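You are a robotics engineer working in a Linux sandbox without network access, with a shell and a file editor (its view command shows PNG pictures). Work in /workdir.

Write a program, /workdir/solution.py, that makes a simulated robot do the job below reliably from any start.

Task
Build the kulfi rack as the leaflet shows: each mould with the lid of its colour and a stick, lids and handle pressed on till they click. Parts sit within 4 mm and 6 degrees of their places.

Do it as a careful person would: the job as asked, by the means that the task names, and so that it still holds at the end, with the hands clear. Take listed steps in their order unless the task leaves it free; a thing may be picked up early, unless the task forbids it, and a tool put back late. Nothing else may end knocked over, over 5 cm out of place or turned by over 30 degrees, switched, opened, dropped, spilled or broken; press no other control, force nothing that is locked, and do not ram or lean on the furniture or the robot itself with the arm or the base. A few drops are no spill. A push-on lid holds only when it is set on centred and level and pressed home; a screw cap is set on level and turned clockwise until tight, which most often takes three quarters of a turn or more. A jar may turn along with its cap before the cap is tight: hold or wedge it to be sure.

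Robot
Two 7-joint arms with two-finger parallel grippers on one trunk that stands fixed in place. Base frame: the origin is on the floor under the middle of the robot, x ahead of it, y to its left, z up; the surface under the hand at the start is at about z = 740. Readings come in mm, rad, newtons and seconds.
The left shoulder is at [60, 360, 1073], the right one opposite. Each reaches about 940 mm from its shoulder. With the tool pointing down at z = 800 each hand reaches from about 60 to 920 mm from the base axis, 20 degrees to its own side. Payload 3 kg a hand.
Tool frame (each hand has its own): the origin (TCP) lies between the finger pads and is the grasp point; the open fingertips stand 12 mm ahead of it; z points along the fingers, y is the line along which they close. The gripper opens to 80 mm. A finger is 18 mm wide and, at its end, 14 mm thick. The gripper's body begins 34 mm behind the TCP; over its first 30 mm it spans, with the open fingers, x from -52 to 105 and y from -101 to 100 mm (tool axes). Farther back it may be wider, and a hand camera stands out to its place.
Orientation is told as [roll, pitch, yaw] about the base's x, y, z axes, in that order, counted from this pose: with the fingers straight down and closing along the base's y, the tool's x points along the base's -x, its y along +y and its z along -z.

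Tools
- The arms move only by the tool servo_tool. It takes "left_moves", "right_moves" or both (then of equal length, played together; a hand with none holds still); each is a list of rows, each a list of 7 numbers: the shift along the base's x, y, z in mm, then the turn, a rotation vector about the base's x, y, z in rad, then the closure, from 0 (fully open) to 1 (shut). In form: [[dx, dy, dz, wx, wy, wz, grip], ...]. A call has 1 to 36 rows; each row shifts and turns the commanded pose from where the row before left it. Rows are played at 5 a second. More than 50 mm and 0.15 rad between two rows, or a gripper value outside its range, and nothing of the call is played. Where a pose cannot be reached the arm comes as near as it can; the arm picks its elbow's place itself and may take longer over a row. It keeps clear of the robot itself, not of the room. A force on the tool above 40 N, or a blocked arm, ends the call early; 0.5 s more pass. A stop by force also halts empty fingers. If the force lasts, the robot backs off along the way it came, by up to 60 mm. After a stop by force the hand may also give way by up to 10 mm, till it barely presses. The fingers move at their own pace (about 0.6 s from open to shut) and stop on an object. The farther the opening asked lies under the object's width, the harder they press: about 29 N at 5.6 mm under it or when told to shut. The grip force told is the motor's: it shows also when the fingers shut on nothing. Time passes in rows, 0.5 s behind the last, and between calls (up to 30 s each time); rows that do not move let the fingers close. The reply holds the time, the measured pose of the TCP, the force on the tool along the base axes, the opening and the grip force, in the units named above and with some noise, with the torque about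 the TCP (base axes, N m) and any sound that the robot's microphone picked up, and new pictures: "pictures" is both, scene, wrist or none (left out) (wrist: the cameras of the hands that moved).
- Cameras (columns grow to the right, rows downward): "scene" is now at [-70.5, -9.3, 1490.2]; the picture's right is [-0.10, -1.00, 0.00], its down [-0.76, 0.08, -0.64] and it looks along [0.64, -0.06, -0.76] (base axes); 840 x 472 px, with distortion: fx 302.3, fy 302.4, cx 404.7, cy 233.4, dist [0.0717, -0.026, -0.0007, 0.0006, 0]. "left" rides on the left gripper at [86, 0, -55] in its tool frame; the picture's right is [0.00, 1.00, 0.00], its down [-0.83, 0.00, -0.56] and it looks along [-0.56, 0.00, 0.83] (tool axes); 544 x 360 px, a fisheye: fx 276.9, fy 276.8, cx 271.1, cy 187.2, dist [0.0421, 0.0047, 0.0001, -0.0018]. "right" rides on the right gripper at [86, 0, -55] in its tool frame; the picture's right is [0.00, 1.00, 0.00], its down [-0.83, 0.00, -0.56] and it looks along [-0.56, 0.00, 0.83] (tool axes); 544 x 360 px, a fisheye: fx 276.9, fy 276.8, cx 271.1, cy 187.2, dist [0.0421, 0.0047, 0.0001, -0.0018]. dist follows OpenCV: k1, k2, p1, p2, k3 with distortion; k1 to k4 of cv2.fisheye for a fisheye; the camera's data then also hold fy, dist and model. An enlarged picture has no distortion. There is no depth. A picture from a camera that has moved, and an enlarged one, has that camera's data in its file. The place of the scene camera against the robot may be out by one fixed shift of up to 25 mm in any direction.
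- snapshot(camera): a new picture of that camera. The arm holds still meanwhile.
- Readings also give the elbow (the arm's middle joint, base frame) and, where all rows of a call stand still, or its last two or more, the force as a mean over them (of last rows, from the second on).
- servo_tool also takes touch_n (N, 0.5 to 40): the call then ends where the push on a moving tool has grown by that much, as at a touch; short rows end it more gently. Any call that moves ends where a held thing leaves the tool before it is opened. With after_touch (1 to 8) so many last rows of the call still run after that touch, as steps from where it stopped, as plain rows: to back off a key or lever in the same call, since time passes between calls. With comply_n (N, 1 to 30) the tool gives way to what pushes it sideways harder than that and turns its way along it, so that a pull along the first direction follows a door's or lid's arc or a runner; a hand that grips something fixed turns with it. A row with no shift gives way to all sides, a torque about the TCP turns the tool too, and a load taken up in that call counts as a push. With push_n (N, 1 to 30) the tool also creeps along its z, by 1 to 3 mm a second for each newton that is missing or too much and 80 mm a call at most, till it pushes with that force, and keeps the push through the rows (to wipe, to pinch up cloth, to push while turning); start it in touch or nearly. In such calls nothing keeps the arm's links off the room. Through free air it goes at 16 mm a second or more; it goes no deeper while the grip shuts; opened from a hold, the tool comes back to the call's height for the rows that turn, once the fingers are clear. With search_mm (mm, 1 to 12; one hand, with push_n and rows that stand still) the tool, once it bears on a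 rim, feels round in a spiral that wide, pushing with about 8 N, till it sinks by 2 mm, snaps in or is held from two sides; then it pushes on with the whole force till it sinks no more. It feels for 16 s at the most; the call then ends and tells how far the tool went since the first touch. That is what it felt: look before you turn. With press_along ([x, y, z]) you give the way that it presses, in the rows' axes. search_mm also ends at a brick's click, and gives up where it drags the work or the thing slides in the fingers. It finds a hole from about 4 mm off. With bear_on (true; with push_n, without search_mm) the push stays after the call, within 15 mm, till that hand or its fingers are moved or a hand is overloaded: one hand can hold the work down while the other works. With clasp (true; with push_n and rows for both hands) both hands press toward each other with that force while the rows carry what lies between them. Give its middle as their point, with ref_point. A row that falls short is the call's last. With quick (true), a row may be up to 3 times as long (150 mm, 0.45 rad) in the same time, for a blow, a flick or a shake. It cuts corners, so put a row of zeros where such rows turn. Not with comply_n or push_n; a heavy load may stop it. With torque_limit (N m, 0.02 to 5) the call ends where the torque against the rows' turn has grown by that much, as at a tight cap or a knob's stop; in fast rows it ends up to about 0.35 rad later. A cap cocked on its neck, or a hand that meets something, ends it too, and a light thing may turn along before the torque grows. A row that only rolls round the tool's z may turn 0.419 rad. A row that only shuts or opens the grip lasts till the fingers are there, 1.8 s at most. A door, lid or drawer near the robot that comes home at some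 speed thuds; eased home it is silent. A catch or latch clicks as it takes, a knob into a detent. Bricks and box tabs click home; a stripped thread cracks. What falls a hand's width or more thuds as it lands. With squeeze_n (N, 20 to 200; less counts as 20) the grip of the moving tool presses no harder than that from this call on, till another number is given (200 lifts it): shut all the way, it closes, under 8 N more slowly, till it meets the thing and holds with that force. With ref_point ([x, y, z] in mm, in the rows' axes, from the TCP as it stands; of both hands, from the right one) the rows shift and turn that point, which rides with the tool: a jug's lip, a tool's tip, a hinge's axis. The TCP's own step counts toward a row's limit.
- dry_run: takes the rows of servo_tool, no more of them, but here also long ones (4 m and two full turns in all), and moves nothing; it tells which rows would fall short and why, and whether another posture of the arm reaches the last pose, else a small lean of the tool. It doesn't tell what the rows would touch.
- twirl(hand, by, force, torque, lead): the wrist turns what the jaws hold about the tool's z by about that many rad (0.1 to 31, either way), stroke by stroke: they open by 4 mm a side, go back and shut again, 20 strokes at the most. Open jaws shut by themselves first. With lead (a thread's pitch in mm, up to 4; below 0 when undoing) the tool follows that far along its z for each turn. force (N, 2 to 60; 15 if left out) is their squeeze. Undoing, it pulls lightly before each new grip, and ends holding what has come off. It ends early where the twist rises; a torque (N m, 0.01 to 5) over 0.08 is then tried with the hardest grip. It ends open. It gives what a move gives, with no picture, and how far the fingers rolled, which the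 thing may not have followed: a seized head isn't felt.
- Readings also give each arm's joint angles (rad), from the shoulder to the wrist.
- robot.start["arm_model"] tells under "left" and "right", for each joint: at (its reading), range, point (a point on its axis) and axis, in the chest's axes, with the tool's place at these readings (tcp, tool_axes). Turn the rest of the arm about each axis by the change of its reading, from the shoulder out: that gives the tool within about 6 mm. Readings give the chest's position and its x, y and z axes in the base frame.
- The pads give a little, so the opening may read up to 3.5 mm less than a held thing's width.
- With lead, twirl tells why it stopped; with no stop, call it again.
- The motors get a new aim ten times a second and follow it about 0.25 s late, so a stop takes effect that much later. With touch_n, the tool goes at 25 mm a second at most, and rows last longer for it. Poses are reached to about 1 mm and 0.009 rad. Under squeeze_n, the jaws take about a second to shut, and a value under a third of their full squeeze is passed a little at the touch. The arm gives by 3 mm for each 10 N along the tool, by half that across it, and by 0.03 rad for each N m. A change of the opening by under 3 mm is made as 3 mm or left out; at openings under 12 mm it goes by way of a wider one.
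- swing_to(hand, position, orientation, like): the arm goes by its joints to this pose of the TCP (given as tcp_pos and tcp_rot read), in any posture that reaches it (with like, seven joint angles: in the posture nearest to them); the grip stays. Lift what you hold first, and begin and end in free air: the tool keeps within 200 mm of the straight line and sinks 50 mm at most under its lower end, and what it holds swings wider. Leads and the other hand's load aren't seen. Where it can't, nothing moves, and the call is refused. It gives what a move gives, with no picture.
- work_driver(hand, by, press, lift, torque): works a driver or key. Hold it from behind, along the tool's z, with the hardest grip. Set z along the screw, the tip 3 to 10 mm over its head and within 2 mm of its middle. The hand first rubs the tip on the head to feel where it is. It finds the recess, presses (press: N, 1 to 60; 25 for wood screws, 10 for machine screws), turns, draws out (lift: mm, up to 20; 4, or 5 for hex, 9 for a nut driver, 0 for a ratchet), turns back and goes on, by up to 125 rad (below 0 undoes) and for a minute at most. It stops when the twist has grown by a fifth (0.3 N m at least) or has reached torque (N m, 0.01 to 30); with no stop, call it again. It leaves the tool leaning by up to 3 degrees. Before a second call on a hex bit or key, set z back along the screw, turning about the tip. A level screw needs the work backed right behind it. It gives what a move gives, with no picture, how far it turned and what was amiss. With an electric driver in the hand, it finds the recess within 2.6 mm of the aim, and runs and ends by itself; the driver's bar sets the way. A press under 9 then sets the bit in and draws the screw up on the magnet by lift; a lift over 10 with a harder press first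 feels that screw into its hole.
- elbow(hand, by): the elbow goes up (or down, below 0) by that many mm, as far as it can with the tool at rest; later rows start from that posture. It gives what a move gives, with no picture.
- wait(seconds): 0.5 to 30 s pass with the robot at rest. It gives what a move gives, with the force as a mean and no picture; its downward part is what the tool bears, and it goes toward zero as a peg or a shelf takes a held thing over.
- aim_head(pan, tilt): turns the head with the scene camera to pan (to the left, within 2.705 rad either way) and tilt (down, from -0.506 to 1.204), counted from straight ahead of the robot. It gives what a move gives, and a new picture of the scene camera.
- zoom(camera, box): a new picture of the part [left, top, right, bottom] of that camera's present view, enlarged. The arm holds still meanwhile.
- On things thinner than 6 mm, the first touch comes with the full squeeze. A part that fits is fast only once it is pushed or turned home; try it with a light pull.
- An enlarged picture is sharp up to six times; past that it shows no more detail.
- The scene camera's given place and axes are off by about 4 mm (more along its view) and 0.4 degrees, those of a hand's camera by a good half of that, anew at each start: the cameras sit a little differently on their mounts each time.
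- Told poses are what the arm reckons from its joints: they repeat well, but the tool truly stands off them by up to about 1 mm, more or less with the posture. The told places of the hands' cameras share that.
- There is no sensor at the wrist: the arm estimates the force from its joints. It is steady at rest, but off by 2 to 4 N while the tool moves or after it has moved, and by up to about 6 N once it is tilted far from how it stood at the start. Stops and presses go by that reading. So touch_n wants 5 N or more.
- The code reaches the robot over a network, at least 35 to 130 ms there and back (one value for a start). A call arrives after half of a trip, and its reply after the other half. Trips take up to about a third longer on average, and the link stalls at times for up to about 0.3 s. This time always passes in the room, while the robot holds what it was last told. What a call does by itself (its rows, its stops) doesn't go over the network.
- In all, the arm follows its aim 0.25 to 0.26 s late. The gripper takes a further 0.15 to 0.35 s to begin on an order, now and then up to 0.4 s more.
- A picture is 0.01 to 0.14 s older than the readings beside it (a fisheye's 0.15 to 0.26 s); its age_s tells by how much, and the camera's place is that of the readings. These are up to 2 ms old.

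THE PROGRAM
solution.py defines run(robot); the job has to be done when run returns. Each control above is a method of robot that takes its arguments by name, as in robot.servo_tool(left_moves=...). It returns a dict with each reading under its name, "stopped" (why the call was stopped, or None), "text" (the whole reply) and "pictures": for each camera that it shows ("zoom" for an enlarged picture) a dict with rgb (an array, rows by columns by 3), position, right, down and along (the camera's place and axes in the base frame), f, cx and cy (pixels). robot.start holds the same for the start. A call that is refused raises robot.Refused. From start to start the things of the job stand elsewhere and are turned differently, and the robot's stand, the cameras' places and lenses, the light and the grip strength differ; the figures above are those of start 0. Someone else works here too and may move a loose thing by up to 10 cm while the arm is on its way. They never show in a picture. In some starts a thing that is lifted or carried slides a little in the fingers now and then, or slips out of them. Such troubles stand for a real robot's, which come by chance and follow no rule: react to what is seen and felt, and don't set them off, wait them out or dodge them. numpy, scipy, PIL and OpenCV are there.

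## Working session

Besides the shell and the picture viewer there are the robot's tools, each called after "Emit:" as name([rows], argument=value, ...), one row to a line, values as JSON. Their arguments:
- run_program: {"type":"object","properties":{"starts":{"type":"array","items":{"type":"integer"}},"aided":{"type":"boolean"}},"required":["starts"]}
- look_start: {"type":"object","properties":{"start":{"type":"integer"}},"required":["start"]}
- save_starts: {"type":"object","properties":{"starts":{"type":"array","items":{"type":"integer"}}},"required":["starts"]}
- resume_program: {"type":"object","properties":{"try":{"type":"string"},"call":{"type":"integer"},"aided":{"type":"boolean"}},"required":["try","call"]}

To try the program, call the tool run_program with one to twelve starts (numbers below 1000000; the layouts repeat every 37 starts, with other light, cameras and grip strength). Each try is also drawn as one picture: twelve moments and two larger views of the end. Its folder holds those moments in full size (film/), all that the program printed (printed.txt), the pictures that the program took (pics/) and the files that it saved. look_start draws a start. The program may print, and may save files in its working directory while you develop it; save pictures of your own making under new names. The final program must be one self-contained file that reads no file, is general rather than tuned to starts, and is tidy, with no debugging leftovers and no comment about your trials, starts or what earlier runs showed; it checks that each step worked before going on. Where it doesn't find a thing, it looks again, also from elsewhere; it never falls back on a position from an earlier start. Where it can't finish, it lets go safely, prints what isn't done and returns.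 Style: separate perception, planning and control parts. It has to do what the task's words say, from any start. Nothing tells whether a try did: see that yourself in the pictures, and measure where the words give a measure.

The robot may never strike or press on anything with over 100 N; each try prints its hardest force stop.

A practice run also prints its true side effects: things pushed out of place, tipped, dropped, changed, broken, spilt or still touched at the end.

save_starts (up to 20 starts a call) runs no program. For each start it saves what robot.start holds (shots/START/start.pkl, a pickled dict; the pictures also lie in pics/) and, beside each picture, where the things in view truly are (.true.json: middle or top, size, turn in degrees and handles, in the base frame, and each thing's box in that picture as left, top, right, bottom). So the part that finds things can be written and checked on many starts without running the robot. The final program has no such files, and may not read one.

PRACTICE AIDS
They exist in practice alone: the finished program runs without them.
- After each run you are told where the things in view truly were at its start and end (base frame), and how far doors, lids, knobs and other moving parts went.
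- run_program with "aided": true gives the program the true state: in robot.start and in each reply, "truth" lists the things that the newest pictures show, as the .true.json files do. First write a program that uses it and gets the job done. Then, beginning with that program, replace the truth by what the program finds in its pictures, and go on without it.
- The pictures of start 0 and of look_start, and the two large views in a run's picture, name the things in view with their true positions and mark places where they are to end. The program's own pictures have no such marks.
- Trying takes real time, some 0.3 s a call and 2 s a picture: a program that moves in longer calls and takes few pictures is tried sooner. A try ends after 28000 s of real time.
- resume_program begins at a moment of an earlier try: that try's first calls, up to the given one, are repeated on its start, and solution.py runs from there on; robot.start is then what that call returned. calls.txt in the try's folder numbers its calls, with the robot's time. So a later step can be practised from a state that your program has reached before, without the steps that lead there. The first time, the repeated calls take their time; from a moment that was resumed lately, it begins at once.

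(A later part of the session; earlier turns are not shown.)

```bash
cd /workdir; cat src/a_geometry.py src/b_fit.py
```

```text
"""Builds the kulfi rack: posts, deck, moulds, lids, sticks and handle, in the leaflet's order.

The file has these parts: geometry (shapes of the parts and of the hand), perception (finding and
measuring parts in pictures), planning (choosing arm, grip and way), control (moving the arms),
keeping track of the things (where to look, and when) and the job itself.
Lengths are in mm and angles in rad; poses are 4 x 4 matrices.
"""
import contextlib
import copy
import heapq
import itertools
from collections import Counter
from dataclasses import dataclass, replace

import cv2
import numpy as np
from scipy import ndimage
from scipy.optimize import least_squares
from scipy.spatial import ConvexHull, cKDTree
from scipy.spatial.transform import Rotation

# ======================================================================================
# Geometry
# ======================================================================================

TABLE = 740.0
UP = np.array([0.0, 0.0, 1.0])
DEG = np.pi / 180


def make_pose(position=(0, 0, 0), turn=(0, 0, 0)):
    """The pose with this position and this rotation vector."""
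    pose = np.eye(4)
    pose[:3, :3] = Rotation.from_rotvec(turn).as_matrix()
    pose[:3, 3] = position
    return pose


def upright(x, y, z, yaw=0.0):
    return make_pose((x, y, z), (0, 0, yaw))


def shifted(pose, shift):
    return make_pose(shift) @ pose


def raised(pose, height):
    return shifted(pose, height * UP)


def facing_away(pose):
    """The pose of a symmetric long part in which its y points away from the robot."""
    return pose if pose[:2, 1] @ pose[:2, 3] > 0 else pose @ upright(0, 0, 0, np.pi)


def carry(pose, points):
    """Points given in the frame of a pose, as seen from outside."""
    return np.asarray(points, float) @ pose[:3, :3].T + pose[:3, 3]


def inside_frame(pose, points):
    """Points given from outside, as seen in the frame of a pose."""
    return (np.asarray(points, float) - pose[:3, 3]) @ pose[:3, :3]


def yaw_of(pose):
    return np.arctan2(pose[1, 0], pose[0, 0])


def lean_of(pose):
    return np.arccos(np.clip(pose[2, 2], -1, 1))


def wrap(angle):
    return (angle + np.pi) % (2 * np.pi) - np.pi


def unit(vectors):
    return vectors / (np.linalg.norm(vectors, axis=-1, keepdims=True) + 1e-9)


def dot(first, second):
    return (first * second).sum(-1)


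def spread(xs, ys, zs):
    return np.array(list(itertools.product(xs, ys, zs)), float)


def circle(radius, z, spacing, centre=(0, 0)):
    """Points and tangents round a level circle."""
    a = np.linspace(0, 2 * np.pi, max(14, int(2 * np.pi * radius / spacing)), endpoint=False)
    points = np.c_[centre[0] + radius * np.cos(a), centre[1] + radius * np.sin(a), a * 0 + z]
    return points, np.c_[-np.sin(a), np.cos(a), a * 0]


def segment(start, end, spacing):
    """Points and tangents along a straight line, without its ends."""
    start, along = np.asarray(start, float), np.subtract(end, start)
    count = max(2, int(np.linalg.norm(along) / spacing))
    steps = (np.arange(count)[:, None] + 0.5) / count
    return start + steps * along, np.tile(unit(along), (count, 1))


class Lathe:
    """A solid of revolution. Wall and bore are lists of (z, radius); rims show as edges."""

    def __init__(self, wall, rims=(), bore=None, at=(0, 0, 0), turn=(0, 0, 0), outline=True):
        self.wall, self.rims, self.outline = np.array(wall, float), rims, outline
        self.bore = None if bore is None else np.array(bore, float)
        self.pose = make_pose(at, turn)

    def curves(self, eye, spacing):
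        found = [circle(r, z, spacing) for z, r in self.rims]
        bearing, distance = np.arctan2(eye[1], eye[0]), np.hypot(eye[0], eye[1]) + 1e-6
        for (z0, r0), (z1, r1) in zip(self.wall, self.wall[1:]):
            if not self.outline or z1 - z0 < 4:
                continue
            cosine = (r0 + (r1 - r0) * (eye[2] - z0) / (z1 - z0)) / distance
            if abs(cosine) < 0.95:
                for a in bearing + np.array([-1, 1]) * np.arccos(cosine):
                    c, s = np.cos(a), np.sin(a)
                    found.append(segment((r0 * c, r0 * s, z0), (r1 * c, r1 * s, z1), spacing))
        return found

    def contains(self, points):
        radius, z = np.hypot(points[..., 0], points[..., 1]), points[..., 2]
        within = (z > self.wall[0, 0] + 0.1) & (z < self.wall[-1, 0] - 0.1)
        within &= radius < np.interp(z, *self.wall.T) - 0.1
        if self.bore is not None:
            within &= radius > np.interp(z, *self.bore.T) + 0.1
        return within

    def balls(self):
        low, high = self.wall[0, 0], self.wall[-1, 0]
        levels = np.linspace(low + 1, high - 1, int((high - low) / 9) + 2)
        found = []
        for z, r in zip(levels, np.interp(levels, *self.wall.T)):
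            if r < 5:
                found.append([[0, 0, z, r]])
            else:
                ring = circle(r - 1, z, 9)[0][::1 if r > 10 else 2]
                found.append(np.c_[ring, np.ones(len(ring))])
        return np.vstack(found)


class Plate:
    """A flat box from z = 0 up. Holes are (x, radius) along its middle line."""

    def __init__(self, size, corner=0, holes=(), at=(0, 0, 0), turn=(0, 0, 0), underside=True):
        self.half, self.top = np.array(size[:2]) / 2, size[2]
        self.levels = (0, self.top) if underside else (self.top,)
        self.corner, self.holes, self.pose = corner, holes, make_pose(at, turn)

    def curves(self, eye, spacing):
        (a, b), c = self.half, self.corner
        found = []
        for z in self.levels:
            found += [circle(r, z, spacing, (x, 0)) for x, r in self.holes]
            for s in (-1, 1):
                found.append(segment((c - a, s * b, z), (a - c, s * b, z), 2 * spacing))
                found.append(segment((s * a, c - b, z), (s * a, b - c, z), spacing))
        return found

    def contains(self, points):
        x, y, z = np.moveaxis(points, -1, 0)
        within = (abs(x) < self.half[0] - 0.1) & (abs(y) < self.half[1] - 0.1)
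        within &= (z > 0.1) & (z < self.top - 0.1)
        for centre, radius in self.holes:
            within &= np.hypot(x - centre, y) > radius + 0.1
        return within

    def balls(self):
        spacing = np.clip(self.half[1] / 8, 9, 30)
        x, y = np.meshgrid(*[np.linspace(-h, h, int(2 * h / spacing) + 2) for h in self.half])
        top = np.c_[x.ravel(), y.ravel(), np.full(x.size, self.top - 0.5)]
        return np.c_[top, np.full(x.size, 0.5)][self.contains(top * (0.99, 0.99, 1))]


class Shape:
    """A part made of solids. Its edges are sampled at the given spacing."""

    def __init__(self, solids, spacing):
        self.solids, self.spacing = solids, spacing
        clouds = [(solid.pose, solid.balls()) for solid in solids]
        self.balls = np.vstack([np.c_[carry(pose, b[:, :3]), b[:, 3]] for pose, b in clouds])
        self.middle = (self.balls[:, :3].min(0) + self.balls[:, :3].max(0)) / 2
        self.radius = np.linalg.norm(self.balls[:, :3] - self.middle, axis=1).max() + 5
        self.round = len(solids) == 1 and isinstance(solids[0], Lathe)

    def edges(self, eye):
        """Points and tangents of the edges as seen from the eye, hidden ones included."""
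        points, tangents = [], []
        for solid in self.solids:
            for along, tangent in solid.curves(inside_frame(solid.pose, eye), self.spacing):
                points.append(carry(solid.pose, along))
                tangents.append(tangent @ solid.pose[:3, :3].T)
        return np.vstack(points), np.vstack(tangents)

    def contains(self, points):
        return np.any([s.contains(inside_frame(s.pose, points)) for s in self.solids], axis=0)


PIN_PLACES = (-122.0, 122.0)
MOULD_PLACES = {"orange": -81.0, "green": -27.0, "pink": 27.0, "purple": 81.0}
POST_STANDS = spread((-36, 36), [0], [8])
STICK_STANDS = spread((-54, -18, 18, 54), [40], [8])
DECK_STAND, HANDLE_STAND = (0, 0, 20), (0, 45.5, 9)
BAR_HEIGHT = 103.5
LEAFLET_LEAN = 29 * DEG

BASE = Shape(
    [Plate((275.7, 83.8, 9), corner=14, at=(0, 0, 0.8))]
    + [Lathe([(10, 11), (26.2, 11)], [(26.2, 11), (26.2, 7.8), (24.5, 6.4)], at=(x, 0, 0),
             bore=[(24.5, 6.4), (26.2, 7.8)]) for x in PIN_PLACES], 2.5)
POST = Shape([Lathe([(0, 4.8), (1.5, 6), (17, 6), (17.01, 8.9), (48.2, 8.9), (48.21, 4), (64, 4),
                     (68, 1.5)], [(1.2, 5.7), (17, 8.9), (48.2, 8.9)])], 1.5)
DECK = Shape([Plate((272.3, 54, 4.7), at=(0, 0, 0.3), holes=[(x, 4.8) for x in PIN_PLACES]
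                    + [(x, 19.5) for x in MOULD_PLACES.values()])], 3)
MOULD = Shape([Lathe(
    [(0, 14.2), (58.2, 18.9), (58.3, 19.55), (75.1, 21), (75.2, 20.3), (85.2, 21.05)],
    [(0.7, 14.25), (58.3, 19.55), (75.1, 21), (85.2, 21.05), (85.2, 20.15), (77.7, 20.1)],
    bore=[(77.2, -1), (77.3, 20.15), (85.2, 20.15)])], 2.5)
LID = Shape([Lathe([(0, 24), (11, 24), (11.01, 7.5), (19, 7.5)],
                   [(0, 24), (11, 24), (19, 7.5), (17, 3)], bore=[(17, 3), (19, 5)])], 2)
STICK = Shape([Lathe([(0, 2.5), (125, 2.5)], [(0, 2.5), (125, 2.5)])], 3)
HANDLE = Shape(
    [Lathe([(0, 8.9), (22, 8.9), (22.01, 3), (92, 3)], [(0, 8.9), (22, 8.9)], at=(x, 0, 0))
     for x in PIN_PLACES]
    + [Lathe([(0, 7.8), (42, 7.8), (45, 5.8), (45.01, 3), (115, 3)], [(45, 5.8), (45, 3.05)],
             at=(0, 0, BAR_HEIGHT), turn=(0, side * np.pi / 2, 0)) for side in (-1, 1)], 2.5)
HOLDER = Shape(
    [Plate((150, 76, 8), corner=8, at=(0, 19, 0))]
    + [Lathe([(0, 8), (35, 8)], [(35, 8)], at=stand) for stand in STICK_STANDS]
    + [Lathe([(0, 10), (10, 10)], [(10, 10)], at=stand) for stand in POST_STANDS], 3)
TRAY = Shape(
    [Plate((278, 90, 8), corner=6, at=(0, 18, 0))]
    + [Plate((8, 58, 12), at=(x, 1, 8)) for x in (-54, 54)]
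    + [Lathe([(8, 4), (21, 4)], [(21, 4)], at=(x, HANDLE_STAND[1], 0)) for x in PIN_PLACES], 3)
LEAFLET = Shape([Plate((420, 300, 8), turn=(np.pi / 2 - LEAFLET_LEAN, 0, 0), underside=False,
                       at=carry(make_pose(turn=(-LEAFLET_LEAN, 0, 0)), (0, 8, 150)))], 8)
LEAFLET_PROP = Shape([Plate((420, 265, 2), at=(0, 165, 131), turn=(-1.43, 0, 0))], 50)
WALL = Shape([Plate((1600, 560, 2), at=(0, 0, 280), turn=(np.pi / 2, 0, 0))], 50)


@dataclass(eq=False)
class Thing:
    """Something on the table, with the pose where it was last seen.

    The carrier is the thing that it sits in. If it is missing, lost_at tells where to look first.
    """
    name: str
    shape: Shape
    pose: np.ndarray
    colour: str = ""
    carrier: "Thing" = None
    lost_at: np.ndarray = None

    @property
    def middle(self):
        return carry(self.pose, self.shape.middle)

    @property
    def points(self):
        return carry(self.pose, self.shape.balls[:, :3])

    @property
    def lost(self):
        return self.lost_at is not None or (self.carrier is not None and self.carrier.lost)

    @property
    def is_loose(self):
        """Whether it stands by itself and belongs to what may be moved."""
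        return self.carrier is None and self.shape not in (TRAY, LEAFLET, LEAFLET_PROP, WALL)

    def miss(self):
        """Takes note that it is not where it was; what it sits in may have been moved."""
        for thing in filter(None, (self, self.carrier)):
            thing.lost_at = thing.middle

    def is_at(self, pose):
        """Whether this pose is its own, as nearly as a picture tells."""
        off = carry(pose, self.shape.middle) - self.middle
        axes = abs(dot(pose[:3, :3].T, self.pose[:3, :3].T))[[2] if self.shape.round else [0, 2]]
        return np.hypot(*off[:2]) < 7.5 and abs(off[2]) < 4.5 and axes.min() > np.cos(6 * DEG)

    def balls(self):
        return np.c_[self.points, self.shape.balls[:, 3]]

    def contains(self, points):
        near = np.linalg.norm(points - self.middle, axis=-1) < self.shape.radius
        near[near] = self.shape.contains(inside_frame(self.pose, points[near]))
        return near


class World:
    """The things on the table, and the part of the table that belongs to the job."""

    def __init__(self):
        self.things = []
        self.borders = None

    def add(self, *fields, **more):
        self.things.append(Thing(*fields, **more))
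        return self.things[-1]

    def all_of(self, shape, colour=""):
        return [thing for thing in self.things if thing.shape is shape and thing.colour == colour]

    def others(self, *left_out):
        return [thing for thing in self.things if thing not in left_out]

    def riders(self, carrier):
        return [thing for thing in self.things if thing.carrier is carrier]

    def blockers(self, *left_out):
        """The things that may hide something from a camera."""
        return [thing for thing in self.others(*left_out)
                if not thing.lost and thing.shape not in (WALL, LEAFLET_PROP)]

    def loose_near(self, places, *left_out):
        return [thing for thing in self.others(*left_out) if thing.is_loose
                and np.linalg.norm((thing.middle - places)[:, :2], axis=1).min() < 110]

    def assembly(self, carrier):
        """A thing and all that sits in it, as one thing."""
        if not self.riders(carrier):
            return carrier
        solids = list(carrier.shape.solids)
        for rider in self.riders(carrier):
            for solid in map(copy.copy, rider.shape.solids if rider.lost_at is None else ()):
                solid.pose = np.linalg.inv(carrier.pose) @ rider.pose @ solid.pose
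                solids.append(solid)
        return replace(carrier, shape=Shape(solids, carrier.shape.spacing))

    def move(self, thing, pose):
        """Takes note of where a thing was seen; what sits in it goes along."""
        for rider in self.riders(thing):
            rider.pose = pose @ np.linalg.inv(thing.pose) @ rider.pose
        thing.pose, thing.lost_at = pose, None

    def shift(self, by):
        for thing in self.things:
            thing.pose = shifted(thing.pose, by)
        self.borders[:, 2] -= self.borders[:, :2] @ by[:2]

    def mark_out(self):
        """Takes the ground that the job's things stand on as the place where it may work."""
        points = np.vstack([thing.points for thing in self.blockers()])
        self.borders = ConvexHull(points[points[:, 2] < TABLE + 30, :2]).equations

    def overhang(self, points):
        """How far each point lies outside that place."""
        return (points[..., :2] @ self.borders[:, :2].T + self.borders[:, 2]).max(-1)

    def grid(self, centre, spacing):
        """Points all over that place and round it, the nearest to the centre first."""
        steps = spacing * np.arange(-5, 6)
        points = spread(steps, steps, [0]) + centre
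        points = points[self.overhang(points) < 0.7 * spacing]
        return points[np.argsort(np.linalg.norm(points - centre, axis=1))]


# The hand as boxes in the tool frame, each given by two corners.
HAND_BODY = np.array([
    [(-22, -102, -104), (22, 102, -35)], [(-32, -50, -104), (32, 50, -60)],
    [(-53, -18, -86), (-20, 18, -44)], [(20, -18, -90), (111, 18, -46)],
< truncated lines 368-380 >
...):
    """Distance of each point from the nearest box; below zero inside."""
    over = abs(points[..., None, :] - boxes.mean(1)) - (boxes[:, 1] - boxes[:, 0]) / 2
    return (np.linalg.norm(np.maximum(over, 0), axis=-1) + np.minimum(over.max(-1), 0)).min(-1)


@dataclass
class Fingers:
    """The fingers of a hand, as something that hides parts from a camera."""
    pose: np.ndarray
    gap: float

    def contains(self, points):
        near = np.linalg.norm(points - self.pose[:3, 3], axis=-1) < 80
        local = inside_frame(self.pose, points[near])
        near[near] = box_distance(finger_boxes(self.gap), local) < 0
        return near


# ======================================================================================
# Perception: measuring a part by its edges
# ======================================================================================

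# Colours as (middle and half width of the hue in degrees), saturation range, value range.
PAINTS = {
    "orange": ((30, 16), (0.64, 2), (0.3, 2)), "green": ((103, 52), (0.26, 2), (0.18, 2)),
    "pink": ((347, 24), (0.17, 0.66), (0.35, 2)), "purple": ((285, 36), (0.2, 2), (0.15, 2)),
    "red": ((2, 13), (0.58, 2), (0.25, 2)), "pale": ((0, 999), (-1, 0.27), (0.36, 2)),
    "black": ((0, 999), (-1, 2), (-1, 0.25)), "straw": ((38, 22), (0.25, 0.75), (0.25, 2))}
DIRECTIONS = 12
RAY_STEPS = np.r_[np.geomspace(0.4, 20, 20), np.arange(24, 330, 4.0)]


class View:
    """A picture, the camera that took it and the fingers before that camera.

    The correction mends the told pose of the camera.
    """

    def __init__(self, picture, correction=np.eye(4), fingers=()):
        self.picture, self.fingers = picture, fingers
        self.rgb = np.asarray(picture["rgb"], np.float32)
        self.told = make_pose(picture["position"])
        axes = np.array([picture[axis] for axis in ("right", "down", "along")]).T
        self.told[:3, :3] = Rotation.from_matrix(axes).as_matrix()
        self.pose = self.told @ correction
        self._evidence, self._smooth, self._paint = {}, {}, {}

    @property
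    def eye(self):
        return self.pose[:3, 3]

    def project(self, points):
        picture, model = self.picture, self.picture.get("model")
        x, y, z = np.moveaxis(inside_frame(self.pose, points), -1, 0)
        z = np.maximum(z, 1.0)
        x, y = x / z, y / z
        if model == "fisheye":
            radius = np.hypot(x, y) + 1e-9
            angle = np.arctan(radius)
            gain = angle * np.polyval([*picture["dist"][::-1], 1], angle ** 2) / radius
            x, y = x * gain, y * gain
        elif model is not None:
            k1, k2, p1, p2, k3 = picture["dist"]
            r2 = np.minimum(x * x + y * y, 3.0)
            gain = 1 + k1 * r2 + k2 * r2 ** 2 + k3 * r2 ** 3
            x, y = (x * gain + 2 * p1 * x * y + p2 * (r2 + 2 * x * x),
                    y * gain + p1 * (r2 + 2 * y * y) + 2 * p2 * x * y)
        return np.stack([picture["f"] * x + picture["cx"] - 0.5,
                         picture.get("fy", picture["f"]) * y + picture["cy"] - 0.5], -1)

    def shows(self, pixels, border=3):
        height, width = self.rgb.shape[:2]
        return ((pixels >= border) & (pixels < (width - border, height - border))).all(-1)

    def scale(self, points):
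        """Pixels per mm at these points."""
        return self.picture["f"] / np.linalg.norm(points - self.eye, axis=-1)

    def rays_from(self, points):
        """Points along the way from each of these points to the camera."""
        lengths = np.linalg.norm(self.eye - points, axis=1, keepdims=True)
        shares = np.minimum(RAY_STEPS[RAY_STEPS < lengths.max()] / lengths, 1)
        return points[:, None] + shares[..., None] * (self.eye - points)[:, None]

    def smooth(self, sigma):
        if sigma not in self._smooth:
            self._smooth[sigma] = cv2.GaussianBlur(self.rgb, (0, 0), sigma)
        return self._smooth[sigma]

    def paint(self, name):
        """A map, from 0 to 1, of how well each pixel has the named colour."""
        if name not in self._paint:
            hsv = cv2.cvtColor(self.smooth(0.8) / 255, cv2.COLOR_RGB2HSV)
            hue, saturation, value = cv2.split(hsv)
            (middle, width), *bands = PAINTS[name]
            share = np.clip((width - abs((hue - middle + 180) % 360 - 180)) / 8 + 0.5, 0, 1)
            for channel, (low, high) in zip((saturation, value), bands):
                share *= np.clip(np.minimum(channel - low, high - channel) / 0.1 + 0.5, 0, 1)
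            if name == "straw":
                share *= self.thin_lines()
            self._paint[name] = share
        return self._paint[name]

    def thin_lines(self):
        """A map, from 0 to 1, of the thin things that are brighter than what lies round them."""
        green = self.smooth(0.8)[..., 1]
        size = 2 * int(5 * self.picture["f"] / (self.eye[2] - TABLE)) + 3
        ground = cv2.morphologyEx(green, cv2.MORPH_OPEN, np.ones((size, size), np.uint8))
        return np.clip(((green + 1) / (ground + 1) - 1.04) / 0.12, 0, 1)

    def evidence(self, shrink):
        """For each direction a map, from 0 to 1, of how clearly an edge faces that way."""
        if shrink not in self._evidence:
            small = cv2.resize(self.rgb, None, fx=1 / shrink, fy=1 / shrink,
                               interpolation=cv2.INTER_AREA)
            gy, gx = np.gradient(cv2.GaussianBlur(small, (0, 0), 0.8), axis=(0, 1))
            xx, xy, yy = (gx * gx).sum(-1), (gx * gy).sum(-1), (gy * gy).sum(-1)
            maps = []
            for a in np.arange(DIRECTIONS) * np.pi / DIRECTIONS:
                c, s = float(np.cos(a)), float(np.sin(a))
                across = np.maximum(c * c * xx + 2 * c * s * xy + s * s * yy, 0)
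                maps.append(across / (across + 6 * (xx + yy - across) + 60))
            self._evidence[shrink] = np.array(maps)
        return self._evidence[shrink]


def visible_edges(view, thing, others):
    """Those edge points of a thing that the view shows, with their normals in the picture."""
    points, tangents = thing.shape.edges(inside_frame(thing.pose, view.eye))
    world = carry(thing.pose, points)
    pixels = view.project(world)
    along = unit(view.project(carry(thing.pose, points + 0.2 * tangents)) - pixels)
    rays = view.rays_from(world)
    seen = view.shows(pixels)
    for blocker in [thing, *others, *view.fingers]:
        seen[seen] = ~blocker.contains(rays[seen]).any(1)
    return points[seen], along[seen] @ np.array([[0, 1.0], [-1, 0]])


@dataclass
class Matches:
    """Edge points of a shape, and where a view shows an edge next to each of them."""
    view: View
    points: np.ndarray
    normals: np.ndarray
    pixels: np.ndarray
    weights: np.ndarray
    scale: np.ndarray

    def misses(self, pose):
        """How far, in mm, each point lies beside its edge if the shape has this pose."""
        off = self.view.project(carry(pose, self.points)) - self.pixels
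        return (off * self.normals).sum(1) / self.scale

    def extent(self, spacing):
        """How many points there are, if those that crowd together in the view count as one."""
        apart = np.linalg.norm(self.pixels[:, None] - self.pixels, axis=-1) / self.scale / spacing
        return np.sum(1 / np.exp(-apart ** 2).sum(1))


def match_edges(view, pose, points, normals, reach):
    """Looks for the nearest clear edge within reach (mm) across each edge point."""
    world = carry(pose, points)
    pixels, scale = view.project(world), view.scale(world)
    span = max(2.5, reach * np.median(scale))
    offsets = np.linspace(-1.5 * span, 1.5 * span, 2 * int(min(3 * span, 24)) + 1)
    step = offsets[1] - offsets[0]
    image = view.smooth(0.8 if step < 0.9 else 1.5)
    beside = normals[:, ::-1] * (1, -1)
    profiles = 0
    for side in (-1.5, 0, 1.5):
        grid = (pixels + side * beside)[:, None] + offsets[:, None] * normals[:, None]
        profiles += cv2.remap(image, grid.astype(np.float32), None, cv2.INTER_CUBIC,
                              borderMode=cv2.BORDER_REPLICATE) / 3
    slope = np.linalg.norm(np.gradient(profiles, step, axis=1), axis=2)
    before, here, after = slope[:, :-2], slope[:, 1:-1], slope[:, 2:]
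    merit = ((here >= before) & (here > after)) * np.sqrt(here)
    merit *= np.exp(-(offsets[1:-1] / span) ** 2)
    best = np.arange(len(points)), merit.argmax(1)
    bend = np.minimum(before[best] - 2 * here[best] + after[best], -1e-6)
    offset = offsets[1:-1][best[1]] + step * np.clip((before[best] - after[best]) / bend / 2, -1, 1)
    weights = (merit[best] > 0) * here[best] ** 2 / (here[best] ** 2 + 3.5 ** 2)
    return Matches(view, points, normals, pixels + offset[:, None] * normals, weights, scale)


def solve(residuals, sigmas, start, tolerance):
    """The parameters that make the residuals small, outliers aside, and stay near zero."""
    sigmas = np.asarray(sigmas, float)

    def robust(scaled):
        misses, weights = residuals(scaled * sigmas)
        damped = misses / np.sqrt(1 + (misses / tolerance) ** 2)
        return np.r_[weights * damped / 0.7, scaled]

    return least_squares(robust, start / sigmas, method="lm", max_nfev=120).x * sigmas


@dataclass
class Freedom:
    """How a thing may lie off its assumed pose: shifts along and turns about a frame's axes.

    The whole of each range is searched; each sigma tells how far off it is expected to be.
    """
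    frame: np.ndarray
    ranges: tuple
    sigmas: tuple

    def move(self, pose, by):
        return self.frame @ make_pose(by[:3], by[3:]) @ np.linalg.inv(self.frame) @ pose


@dataclass
class Fit:
    """A pose for a thing. The quality is the share of its edges that were found there.

    The extent tells how much of the pictures these edges take up.
    """
    pose: np.ndarray
    quality: float = 0.0
    extent: float = 0.0

    @property
    def support(self):
        """How much more edge it explains than chance would."""
        return (self.quality - 0.25) * self.extent


def edge_evidence(view, world, normals, step):
    """For each of many placings of the edge points, the evidence for them in a view."""
    shrink = max(1, round(0.7 * step * float(view.scale(world[len(world) // 2, 0]))))
    maps = view.evidence(shrink)
    cells = np.rint((view.project(world) + 0.5) / shrink - 0.5).astype(int)
    cells = np.clip(cells, 0, (maps.shape[2] - 1, maps.shape[1] - 1))
    facing = np.rint(np.arctan2(normals[:, 1], normals[:, 0]) / np.pi * DIRECTIONS).astype(int)
    return maps[facing % DIRECTIONS, cells[..., 1], cells[..., 0]]


def scan(views, thing, freedom, edges, count):
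    """Tries the whole range of the freedom coarsely; gives the best few offsets, and the step."""
    to_frame = np.linalg.inv(freedom.frame) @ thing.pose
    local = carry(to_frame, np.vstack([points for points, _ in edges]))
    ranges = np.array(freedom.ranges, float)
    levers = np.r_[1, 1, 1, [np.linalg.norm(np.cross(a, local), axis=1).mean() for a in np.eye(3)]]
    step = max(0.8, 1 / min(float(view.scale(thing.middle)) for view in views))
    while np.prod(2 * np.ceil(ranges * levers / step) + 1) > 16000:
        step *= 1.15
    counts = np.ceil(ranges * levers / step).astype(int)
    axes = [np.linspace(-r, r, 2 * n + 1) for r, n in zip(ranges, counts)]
    offsets = np.stack(np.meshgrid(*axes, indexing="ij"), -1).reshape(-1, 6)
    turns = Rotation.from_rotvec(offsets[:, 3:]).as_matrix().transpose(0, 2, 1)
    some, evidence = slice(None, None, max(1, len(local) // 130)), []
    for view, (points, normals) in zip(views, edges):
        if len(points):
            moved = carry(to_frame, points[some]) @ turns + offsets[:, None, :3]
            evidence.append(edge_evidence(view, carry(freedom.frame, moved), normals[some], step))
    score = np.hstack(evidence).mean(1) - 0.01 * ((offsets / freedom.sigmas) ** 2).sum(1)
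    grid = score.reshape(2 * counts + 1)
    peaks = np.flatnonzero(grid == ndimage.maximum_filter(grid, np.where(counts > 0, 5, 1)))
    return offsets[peaks[np.argsort(-score[peaks])[:count]]], step


def refine(views, thing, freedom, others, offset, step):
    """Draws a thing onto the edges near it; gives its offset and the fit."""
    for turn, reach in enumerate((2 * step, 1.4 * step, step, 0.6, 0.5)):
        pose = freedom.move(thing.pose, offset)
        if turn % 2 == 0:
            edges = [visible_edges(view, replace(thing, pose=pose), others) for view in views]
        matches = [match_edges(view, pose, points, normals, reach)
                   for view, (points, normals) in zip(views, edges) if len(points) > 5]
        if not matches:
            return offset, Fit(pose)
        weights = np.concatenate([match.weights for match in matches])
        tolerance = max(0.5 * reach, 0.7 / np.median(matches[0].scale))

        def residuals(by):
            moved = freedom.move(thing.pose, by)
            return np.concatenate([match.misses(moved) for match in matches]), weights

        offset = solve(residuals, freedom.sigmas, offset, tolerance)
    quality = np.mean(weights * np.exp(-0.5 * (residuals(offset)[0] / tolerance) ** 2))
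    extent = sum(match.extent(thing.shape.spacing) for match in matches)
    return offset, Fit(freedom.move(thing.pose, offset), quality, extent)


def measure(views, thing, freedom, others=(), tries=3):
    """Fits a thing to the views, in which the other things may hide some of it."""
    edges = [visible_edges(view, thing, others) for view in views]
    if max(len(points) for points, _ in edges) < 12:
        return Fit(thing.pose)
    starts, step = scan(views, thing, freedom, edges, tries)
    offsets, fits = zip(*[refine(views, thing, freedom, others, start, step) for start in starts])
    doubts = 0.01 * np.sum((np.array(offsets) / freedom.sigmas) ** 2, axis=1)
    supports = np.array([fit.support for fit in fits]) / max(1, *[fit.extent for fit in fits])
    return fits[np.argmax(supports - doubts)]


def calibrate(sightings, level):
    """The camera correction that makes all sightings of the deck agree, and the deck's pose.

    Each sighting is a view and the deck's pose as measured in it. The deck lies at that level.
    """
    ends = np.array([(x, 0, 5) for x in PIN_PLACES])
    seen = [inside_frame(view.pose, carry(pose, ends)) for view, pose in sightings]
    first = sightings[0][1]

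    def unpack(p):
        return (make_pose(p[:3], p[3:6]),
                upright(first[0, 3] + p[6], first[1, 3] + p[7], level, yaw_of(first) + p[8]))

    def residuals(p):
        correction, pose = unpack(p)
        misses = [carry(view.told @ correction, points) - carry(pose, ends)
                  for (view, _), points in zip(sightings, seen)]
        return np.ravel(misses), 1.4

    offset = np.zeros(9)
    for tolerance in (20.0, 1.5):
        offset = solve(residuals, (2, 2, 4, 0.004, 0.004, 0.004, 30, 30, 1), offset, tolerance)
    return unpack(offset)
```

```bash
cd /workdir; sed -n 362,385p src/a_geometry.py; cat src/c_find.py
```

```text
# The hand as boxes in the tool frame, each given by two corners.
HAND_BODY = np.array([
    [(-22, -102, -104), (22, 102, -35)], [(-32, -50, -104), (32, 50, -60)],
    [(-53, -18, -86), (-20, 18, -44)], [(20, -18, -90), (111, 18, -46)],
    [(-30, -88, -145), (30, 88, -104)], [(-48, -48, -290), (48, 48, -104)]], float)


def finger_boxes(gap):
    inner = gap / 2
    one = np.array([[(-9, inner, -8), (9, inner + 15, 12)],
                    [(-10, inner + 1, -36), (10, inner + 26, -8)]])
    other = one.copy()
    other[:, :, 1] = -one[:, ::-1, 1]
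    return np.vstack([one, other])


def box_distance(boxes, points):
    """Distance of each point from the nearest box; below zero inside."""
    over = abs(points[..., None, :] - boxes.mean(1)) - (boxes[:, 1] - boxes[:, 0]) / 2
    return (np.linalg.norm(np.maximum(over, 0), axis=-1) + np.minimum(over.max(-1), 0)).min(-1)


# ======================================================================================
# Perception: finding a part anywhere in a picture
# ======================================================================================

@dataclass(eq=False)
class Stance:
    """A way for a part to rest, and the colours that it then shows.

    Each probe is (points of the part, colour, whether they should have it); no colour means the
    part's own. The part looks the same again after the given turn about the vertical. With no
    turn it is round, and its points are given with x toward the camera.
    """
    rest: np.ndarray
    probes: list
    turn: float = 0.0

    def at(self, height):
        """The same stance on something of this height."""
        return replace(self, rest=raised(self.rest, height))


def resting(shape, turn=(0, 0, 0)):
    """The pose of a shape that is turned so and rests on the table over the origin."""
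    thing = Thing("", shape, make_pose(turn=turn))
    balls = thing.balls()
    lowest = (balls[:, 2] - balls[:, 3]).min() if any(turn) else 0
    return shifted(thing.pose, (*-thing.middle[:2], TABLE - lowest))


def on_leaflet(xs, heights):
    return np.array([(x, h * np.sin(LEAFLET_LEAN), h * np.cos(LEAFLET_LEAN))
                     for x in xs for h in heights])


def handle_tipped(angle):
    return Stance(resting(HANDLE, (angle * DEG, 0, 0)), [
        (spread((-36, -12, 12, 36), [0], [BAR_HEIGHT]), "red", True),
        (np.vstack([spread(PIN_PLACES, [0], (7, 15)), [(0, 0, BAR_HEIGHT)]]), "red", True),
        (spread((-60, 60), [0], [BAR_HEIGHT]), "red", False)], 2 * np.pi if angle else np.pi)


ON_TABLE = upright(0, 0, TABLE)
ON_SIDE = (0, np.pi / 2, 0)

DECK_FLAT = Stance(ON_TABLE, [
    (spread((-108, 0, 108), (-17, 17), [5]), "pale", True),
    (spread(MOULD_PLACES.values(), (-6, 6), [4]), "pale", False),
    (spread((-130, -54, 54, 130), (-19, 19), [5]), "pale", True),
    (np.vstack([spread((-100, 0, 100), (-38, 38), [3]), spread((-148, 148), (-15, 15), [3])]),
     "pale", False)], np.pi)
BASE_FLAT = Stance(ON_TABLE, [
    (spread((-100, 0, 100), (-30, 30), [10]), "pale", True),
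    (spread((-128, -81, -27, 27, 81, 128), (-28, 0, 28), [10]), "pale", True),
    (spread((-100, -35, 35, 100), (-53, 53), [8]), "pale", False),
    (spread((-150, 150), (-25, 25), [8]), "pale", False)], np.pi)
HOLDER_FULL = Stance(ON_TABLE, [
    *[(stand + spread([0], [0], (22, 29, 36)), "black", True) for stand in POST_STANDS],
    (spread((-58, -12, 0, 12, 58), (-12, 12), [37]), "black", False)], 2 * np.pi)
LEAFLET_STANDING = Stance(ON_TABLE, [
    (on_leaflet((-195, -10, 195), [8]), "pale", True),
    (spread((-190, -120, -40, 40, 120, 190), [-14], [0]), "pale", False),
    (on_leaflet((-200, 200), (25, 60, 100, 150, 220)), "pale", True),
    (np.vstack([on_leaflet((-224, 224), [4]), spread((-224, 224), [-8], [0])]), "pale", False)],
    2 * np.pi)
POST_STANDING = Stance(ON_TABLE, [
    (spread([6], (-4, 4), (22, 30, 38)), "black", True),
    (spread([0], (-17, 17), (22, 38)), "black", False)])
POST_LYING = Stance(resting(POST, ON_SIDE), [
    (spread([-3], (-3, 3), (21, 32, 43)), "black", True),
    (spread([0], (-17, 17), (21, 32, 43)), "black", False)], 2 * np.pi)
MOULD_STANDING = Stance(ON_TABLE, [
    (circle(11, 85, 9)[0], "", True),
    (np.array([(19, 0, 70), (16.5, 9.5, 70), (16.5, -9.5, 70)]), "", True),
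    (spread([16], (-5, 0, 5), (25, 42)), "", False),
    (np.vstack([spread((-8, 4), (-29, 29), [85]), [(-30, 0, 85)]]), "", False)])
MOULD_LYING = Stance(resting(MOULD, (0, np.pi / 2 - np.arctan(6.7 / 85), 0)), [
    (np.vstack([spread([-19], [0], (61, 69)), spread([-15], (-12, 12), (61, 69))]), "", True),
    (np.vstack([spread([-15], (-6, 0, 6), (8, 22, 36, 50)), [(-20, 0, 80)]]), "pale", True),
    (spread([0], (-31, 31), (20, 65)), "", False)], 2 * np.pi)
LID_FLAT = Stance(ON_TABLE, [
    (circle(17, 12, 9)[0], "", True),
    (np.vstack([spread((-8, 8), (-31, 31), [6]), [(31, 0, 0), (-31, 0, 12)]]), "", False)])
LID_OVERTURNED = Stance(resting(LID, (np.pi, 0, 0)), [
    (circle(17, 0, 9)[0], "", True),
    (np.vstack([spread((-8, 8), (-31, 31), [6]), [(33, 0, 12), (-31, 0, 0)]]), "", False)])
LID_ON_EDGE = Stance(resting(LID, ON_SIDE), [
    (np.vstack([spread([-12], (-17, 17), [6]), spread([-22], (-7, 7), [6])]), "", True),
    (np.vstack([spread([0], (-33, 33), [6]), spread([0], [0], (-26, 38))]), "", False)], 2 * np.pi)
STICK_LYING = Stance(resting(STICK, ON_SIDE), [
    (spread([0], [0], (8, 62, 117)), "straw", True),
    (spread([0], [0], np.linspace(5, 120, 12)), "straw", True),
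    (spread([0], [0], (-16, -9, 134, 141)), "straw", False)], np.pi)
HANDLE_STANDING, HANDLE_LYING = handle_tipped(0), handle_tipped(90)

# The stances in which each shape is looked for; the first is the one that it has at the start.
STANCES = {
    BASE: [BASE_FLAT], HOLDER: [HOLDER_FULL], LEAFLET: [LEAFLET_STANDING], TRAY: [],
    DECK: [DECK_FLAT.at(DECK_STAND[2]), DECK_FLAT],
    POST: [POST_STANDING.at(8), POST_LYING],
    MOULD: [MOULD_STANDING, MOULD_LYING],
    LID: [LID_FLAT, LID_OVERTURNED, LID_ON_EDGE],
    STICK: [STICK_LYING],
    HANDLE: [HANDLE_STANDING.at(HANDLE_STAND[2]), HANDLE_STANDING.at(40), HANDLE_LYING,
             HANDLE_LYING.at(14), *[handle_tipped(angle).at(4) for angle in (20, 40, 60, 75)]]}


def span_of(thing):
    """How far a thing reaches out sideways from its middle."""
    return np.linalg.norm((thing.points - thing.middle)[:, :2], axis=1).max()


def colour_score(view, stance, colour, x, y, yaw):
    """For each place and turn, how well the colours there match the stance's probes."""
    score, live = np.ones(len(x)), np.arange(len(x))
    for points, paint, wanted in stance.probes:
        cos, sin = np.cos(yaw[live, None]), np.sin(yaw[live, None])
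        px, py, pz = carry(stance.rest, points).T
        world = np.stack(np.broadcast_arrays(x[live, None] + cos * px - sin * py,
                                             y[live, None] + sin * px + cos * py, pz), -1)
        pixels = np.rint(view.project(world)).astype(int)
        shown = view.shows(pixels, 0)
        pixels[~shown] = 0
        share = view.paint(paint or colour)[pixels[..., 1], pixels[..., 0]]
        score[live] *= np.where(shown, share if wanted else 1 - share, 0.4 * (not wanted)).mean(1)
        live = live[score[live] > 0.15]
    return np.where(score > 0.15, score, 0)


def spot(view, thing, stance, centre, radius):
    """Yields the likeliest poses of a thing near the centre, judged by colour alone."""
    span = span_of(replace(thing, pose=stance.rest))
    step = 3.5 if span < 100 else 6.0
    x, y = np.mgrid[-radius:radius:step, -radius:radius:step].reshape(2, -1)
    x, y = np.array([x, y])[:, np.hypot(x, y) < radius] + np.array(centre)[:2, None]
    if stance.turn:
        yaws = np.arange(0, stance.turn, 1.2 * step / span)
        scores = np.array([colour_score(view, stance, thing.colour, x, y, np.full(len(x), yaw))
                           for yaw in yaws])
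    else:
        yaws = np.arctan2(view.eye[1] - y, view.eye[0] - x)
        scores = colour_score(view, stance, thing.colour, x, y, yaws)[None]
    turns, places = np.nonzero(scores)
    scores = scores[turns, places]
    x, y, yaws = x[places], y[places], yaws[turns if stance.turn else places]
    while scores.any():
        best = scores.argmax()
        yield scores[best], upright(x[best], y[best], 0, yaws[best]) @ stance.rest
        same = np.hypot(x - x[best], y - y[best]) < 20
        scores[same & (abs(wrap(yaws - yaws[best])) < np.pi / 2)] = 0


def resting_freedom(thing, reach, height=0.3):
    """Freedom of a thing that rests on something: it may lie off sideways and be turned."""
    spins = thing.shape.round and abs(thing.pose[2, 2]) > 0.98
    turn = 0 if spins else min(reach / span_of(thing), 0.3)
    return Freedom(make_pose(thing.middle), (reach, reach, height * (height > 2), 0, 0, turn),
                   (2 * reach, 2 * reach, height, 0.002, 0.002, 2 * turn + 1e-3))


def standing_freedom(thing, reach, focus=None):
    """The same for a known thing: a stick may lean, and a long part counts most at the focus."""
    if thing.shape is STICK and abs(thing.pose[2, 2]) > 0.9:
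        return Freedom(make_pose(thing.middle + 52 * UP), (reach, reach, 0, 0.03, 0.03, 0),
                       (2 * reach, 2 * reach, 0.3, 0.03, 0.03, 1e-3))
    if focus is not None and not thing.shape.round:
        return Freedom(make_pose(focus), (reach, reach, 0, 0, 0, 0.02),
                       (2 * reach, 2 * reach, 0.3, 0.002, 0.002, 0.03))
    return resting_freedom(thing, reach)


def seated_freedom(thing):
    """Freedom of a thing that was just set down, and may stand high or lean."""
    freedom = standing_freedom(thing, 4)
    return replace(freedom, ranges=(4, 4, 4, *freedom.ranges[3:]),
                   sigmas=(4, 4, 2, 0.03, 0.03, freedom.sigmas[5]))


def held_freedom(tool, slide):
    """Freedom of a thing between the fingers: it may slide and swivel along the pads."""
    return Freedom(tool, np.array((4, 0, 7, 0, 0.12, 0)) * slide,
                   (1.5 * slide ** 2, 0.8, 1.5 * slide ** 2, 0.01 * slide, 0.05 * slide ** 2, 0.01))


def ray_freedom(thing, view):
    """Freedom of a thing whose distance from the camera is told by its size alone."""
    frame = shifted(view.pose, thing.middle - view.eye)
    return Freedom(frame, (4, 4, 35, 0, 0, 0), (20, 20, 60, 0.007, 0.007, 0.02))


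def loose_freedom(thing, view):
    """Freedom of a thing that one view has shown, and that may lean or lie on something."""
    ray = unit(view.eye - thing.middle)
    across = unit(np.cross(thing.pose[:3, 2 if thing.shape.round else 0], ray))
    frame = make_pose(thing.middle)
    frame[:3, :3] = np.c_[across, np.cross(ray, across), ray]
    dip = min(16 / thing.shape.radius, 0.4)
    return Freedom(frame, (0, 0, 20, dip, 0.25 * (not thing.shape.round), 0),
                   (8, 8, 25, 0.4, 0.05 if thing.shape.round else 0.4, 0.2))


def hidden_share(view, thing, others):
    """How much of a thing's upper side lies behind other things or outside the view."""
    top = thing.points[thing.points[:, 2] >= np.median(thing.points[:, 2]) - 0.1][::3]
    rays = view.rays_from(top)
    hidden = [other.contains(rays).any(1) for other in [*others, *view.fingers]]
    return np.any([~view.shows(view.project(top)), *hidden], axis=0).mean()


def is_taken(thing, others):
    """Whether another thing is known to be at this thing's place."""
    return any(np.linalg.norm(other.middle - thing.middle) < 14 for other in others
               if other.shape is thing.shape or other.colour == thing.colour != "")


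def find(view, thing, stance, centre, radius, others=(), height=0.3):
    """Where the view may show the thing near the centre, the best fit first."""
    fits = []
    for colours, pose in itertools.islice(spot(view, thing, stance, centre, radius), 25):
        there = replace(thing, pose=pose)
        if len(fits) == 6 or any(fit.quality > 0.9 * colours ** 0.5 for fit in fits):
            break
        if hidden_share(view, there, others) < 0.6 and not is_taken(there, others):
            freedom = resting_freedom(there, 10, height)
            fit = measure([view], there, freedom, others, tries=1 + (stance.turn > 0))
            fits.append(Fit(fit.pose, fit.quality * colours ** 0.5))
    return best_of(fits)


def best_of(fits):
    return sorted(fits, key=lambda fit: -fit.quality)


def guess(view, thing, stances, centre, radius, others):
    """Where the view may show a missing thing: near its last pose, or in any stance."""
    fits = [measure([view], thing, standing_freedom(thing, reach), others)
            for reach in (12, 110)[:1 + (not thing.shape.round)]]
    fits = [fit for fit in fits if not is_taken(replace(thing, pose=fit.pose), others)]
    for stance in stances:
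        fits += find(view, thing, stance, centre, radius, others)
    return best_of(fits)


def confirm(views, thing, others):
    """Fits a guess from the first view to all views: as it was if that holds, else freely."""
    rested = measure(views, thing, resting_freedom(thing, 4), others, tries=1)
    loose = measure(views, thing, loose_freedom(thing, views[0]), others)
    return loose if loose.quality > rested.quality + 0.06 else rested


def wall_distance(view, leaflet):
    """How far behind the leaflet's foot the pale wall stands, judged by the table's back edge."""
    depths = np.arange(190, 300, 5)
    points = carry(leaflet, spread((270, 290, 310), depths, [0]))
    pixels = np.rint(view.project(points)).astype(int)
    shown = view.shows(pixels, 0)
    pixels[~shown] = 0
    pale = np.where(shown, view.paint("pale")[pixels[:, 1], pixels[:, 0]], 1).reshape(3, -1)
    return depths[np.argmax(pale.mean(0) > 0.5)] + 18
```

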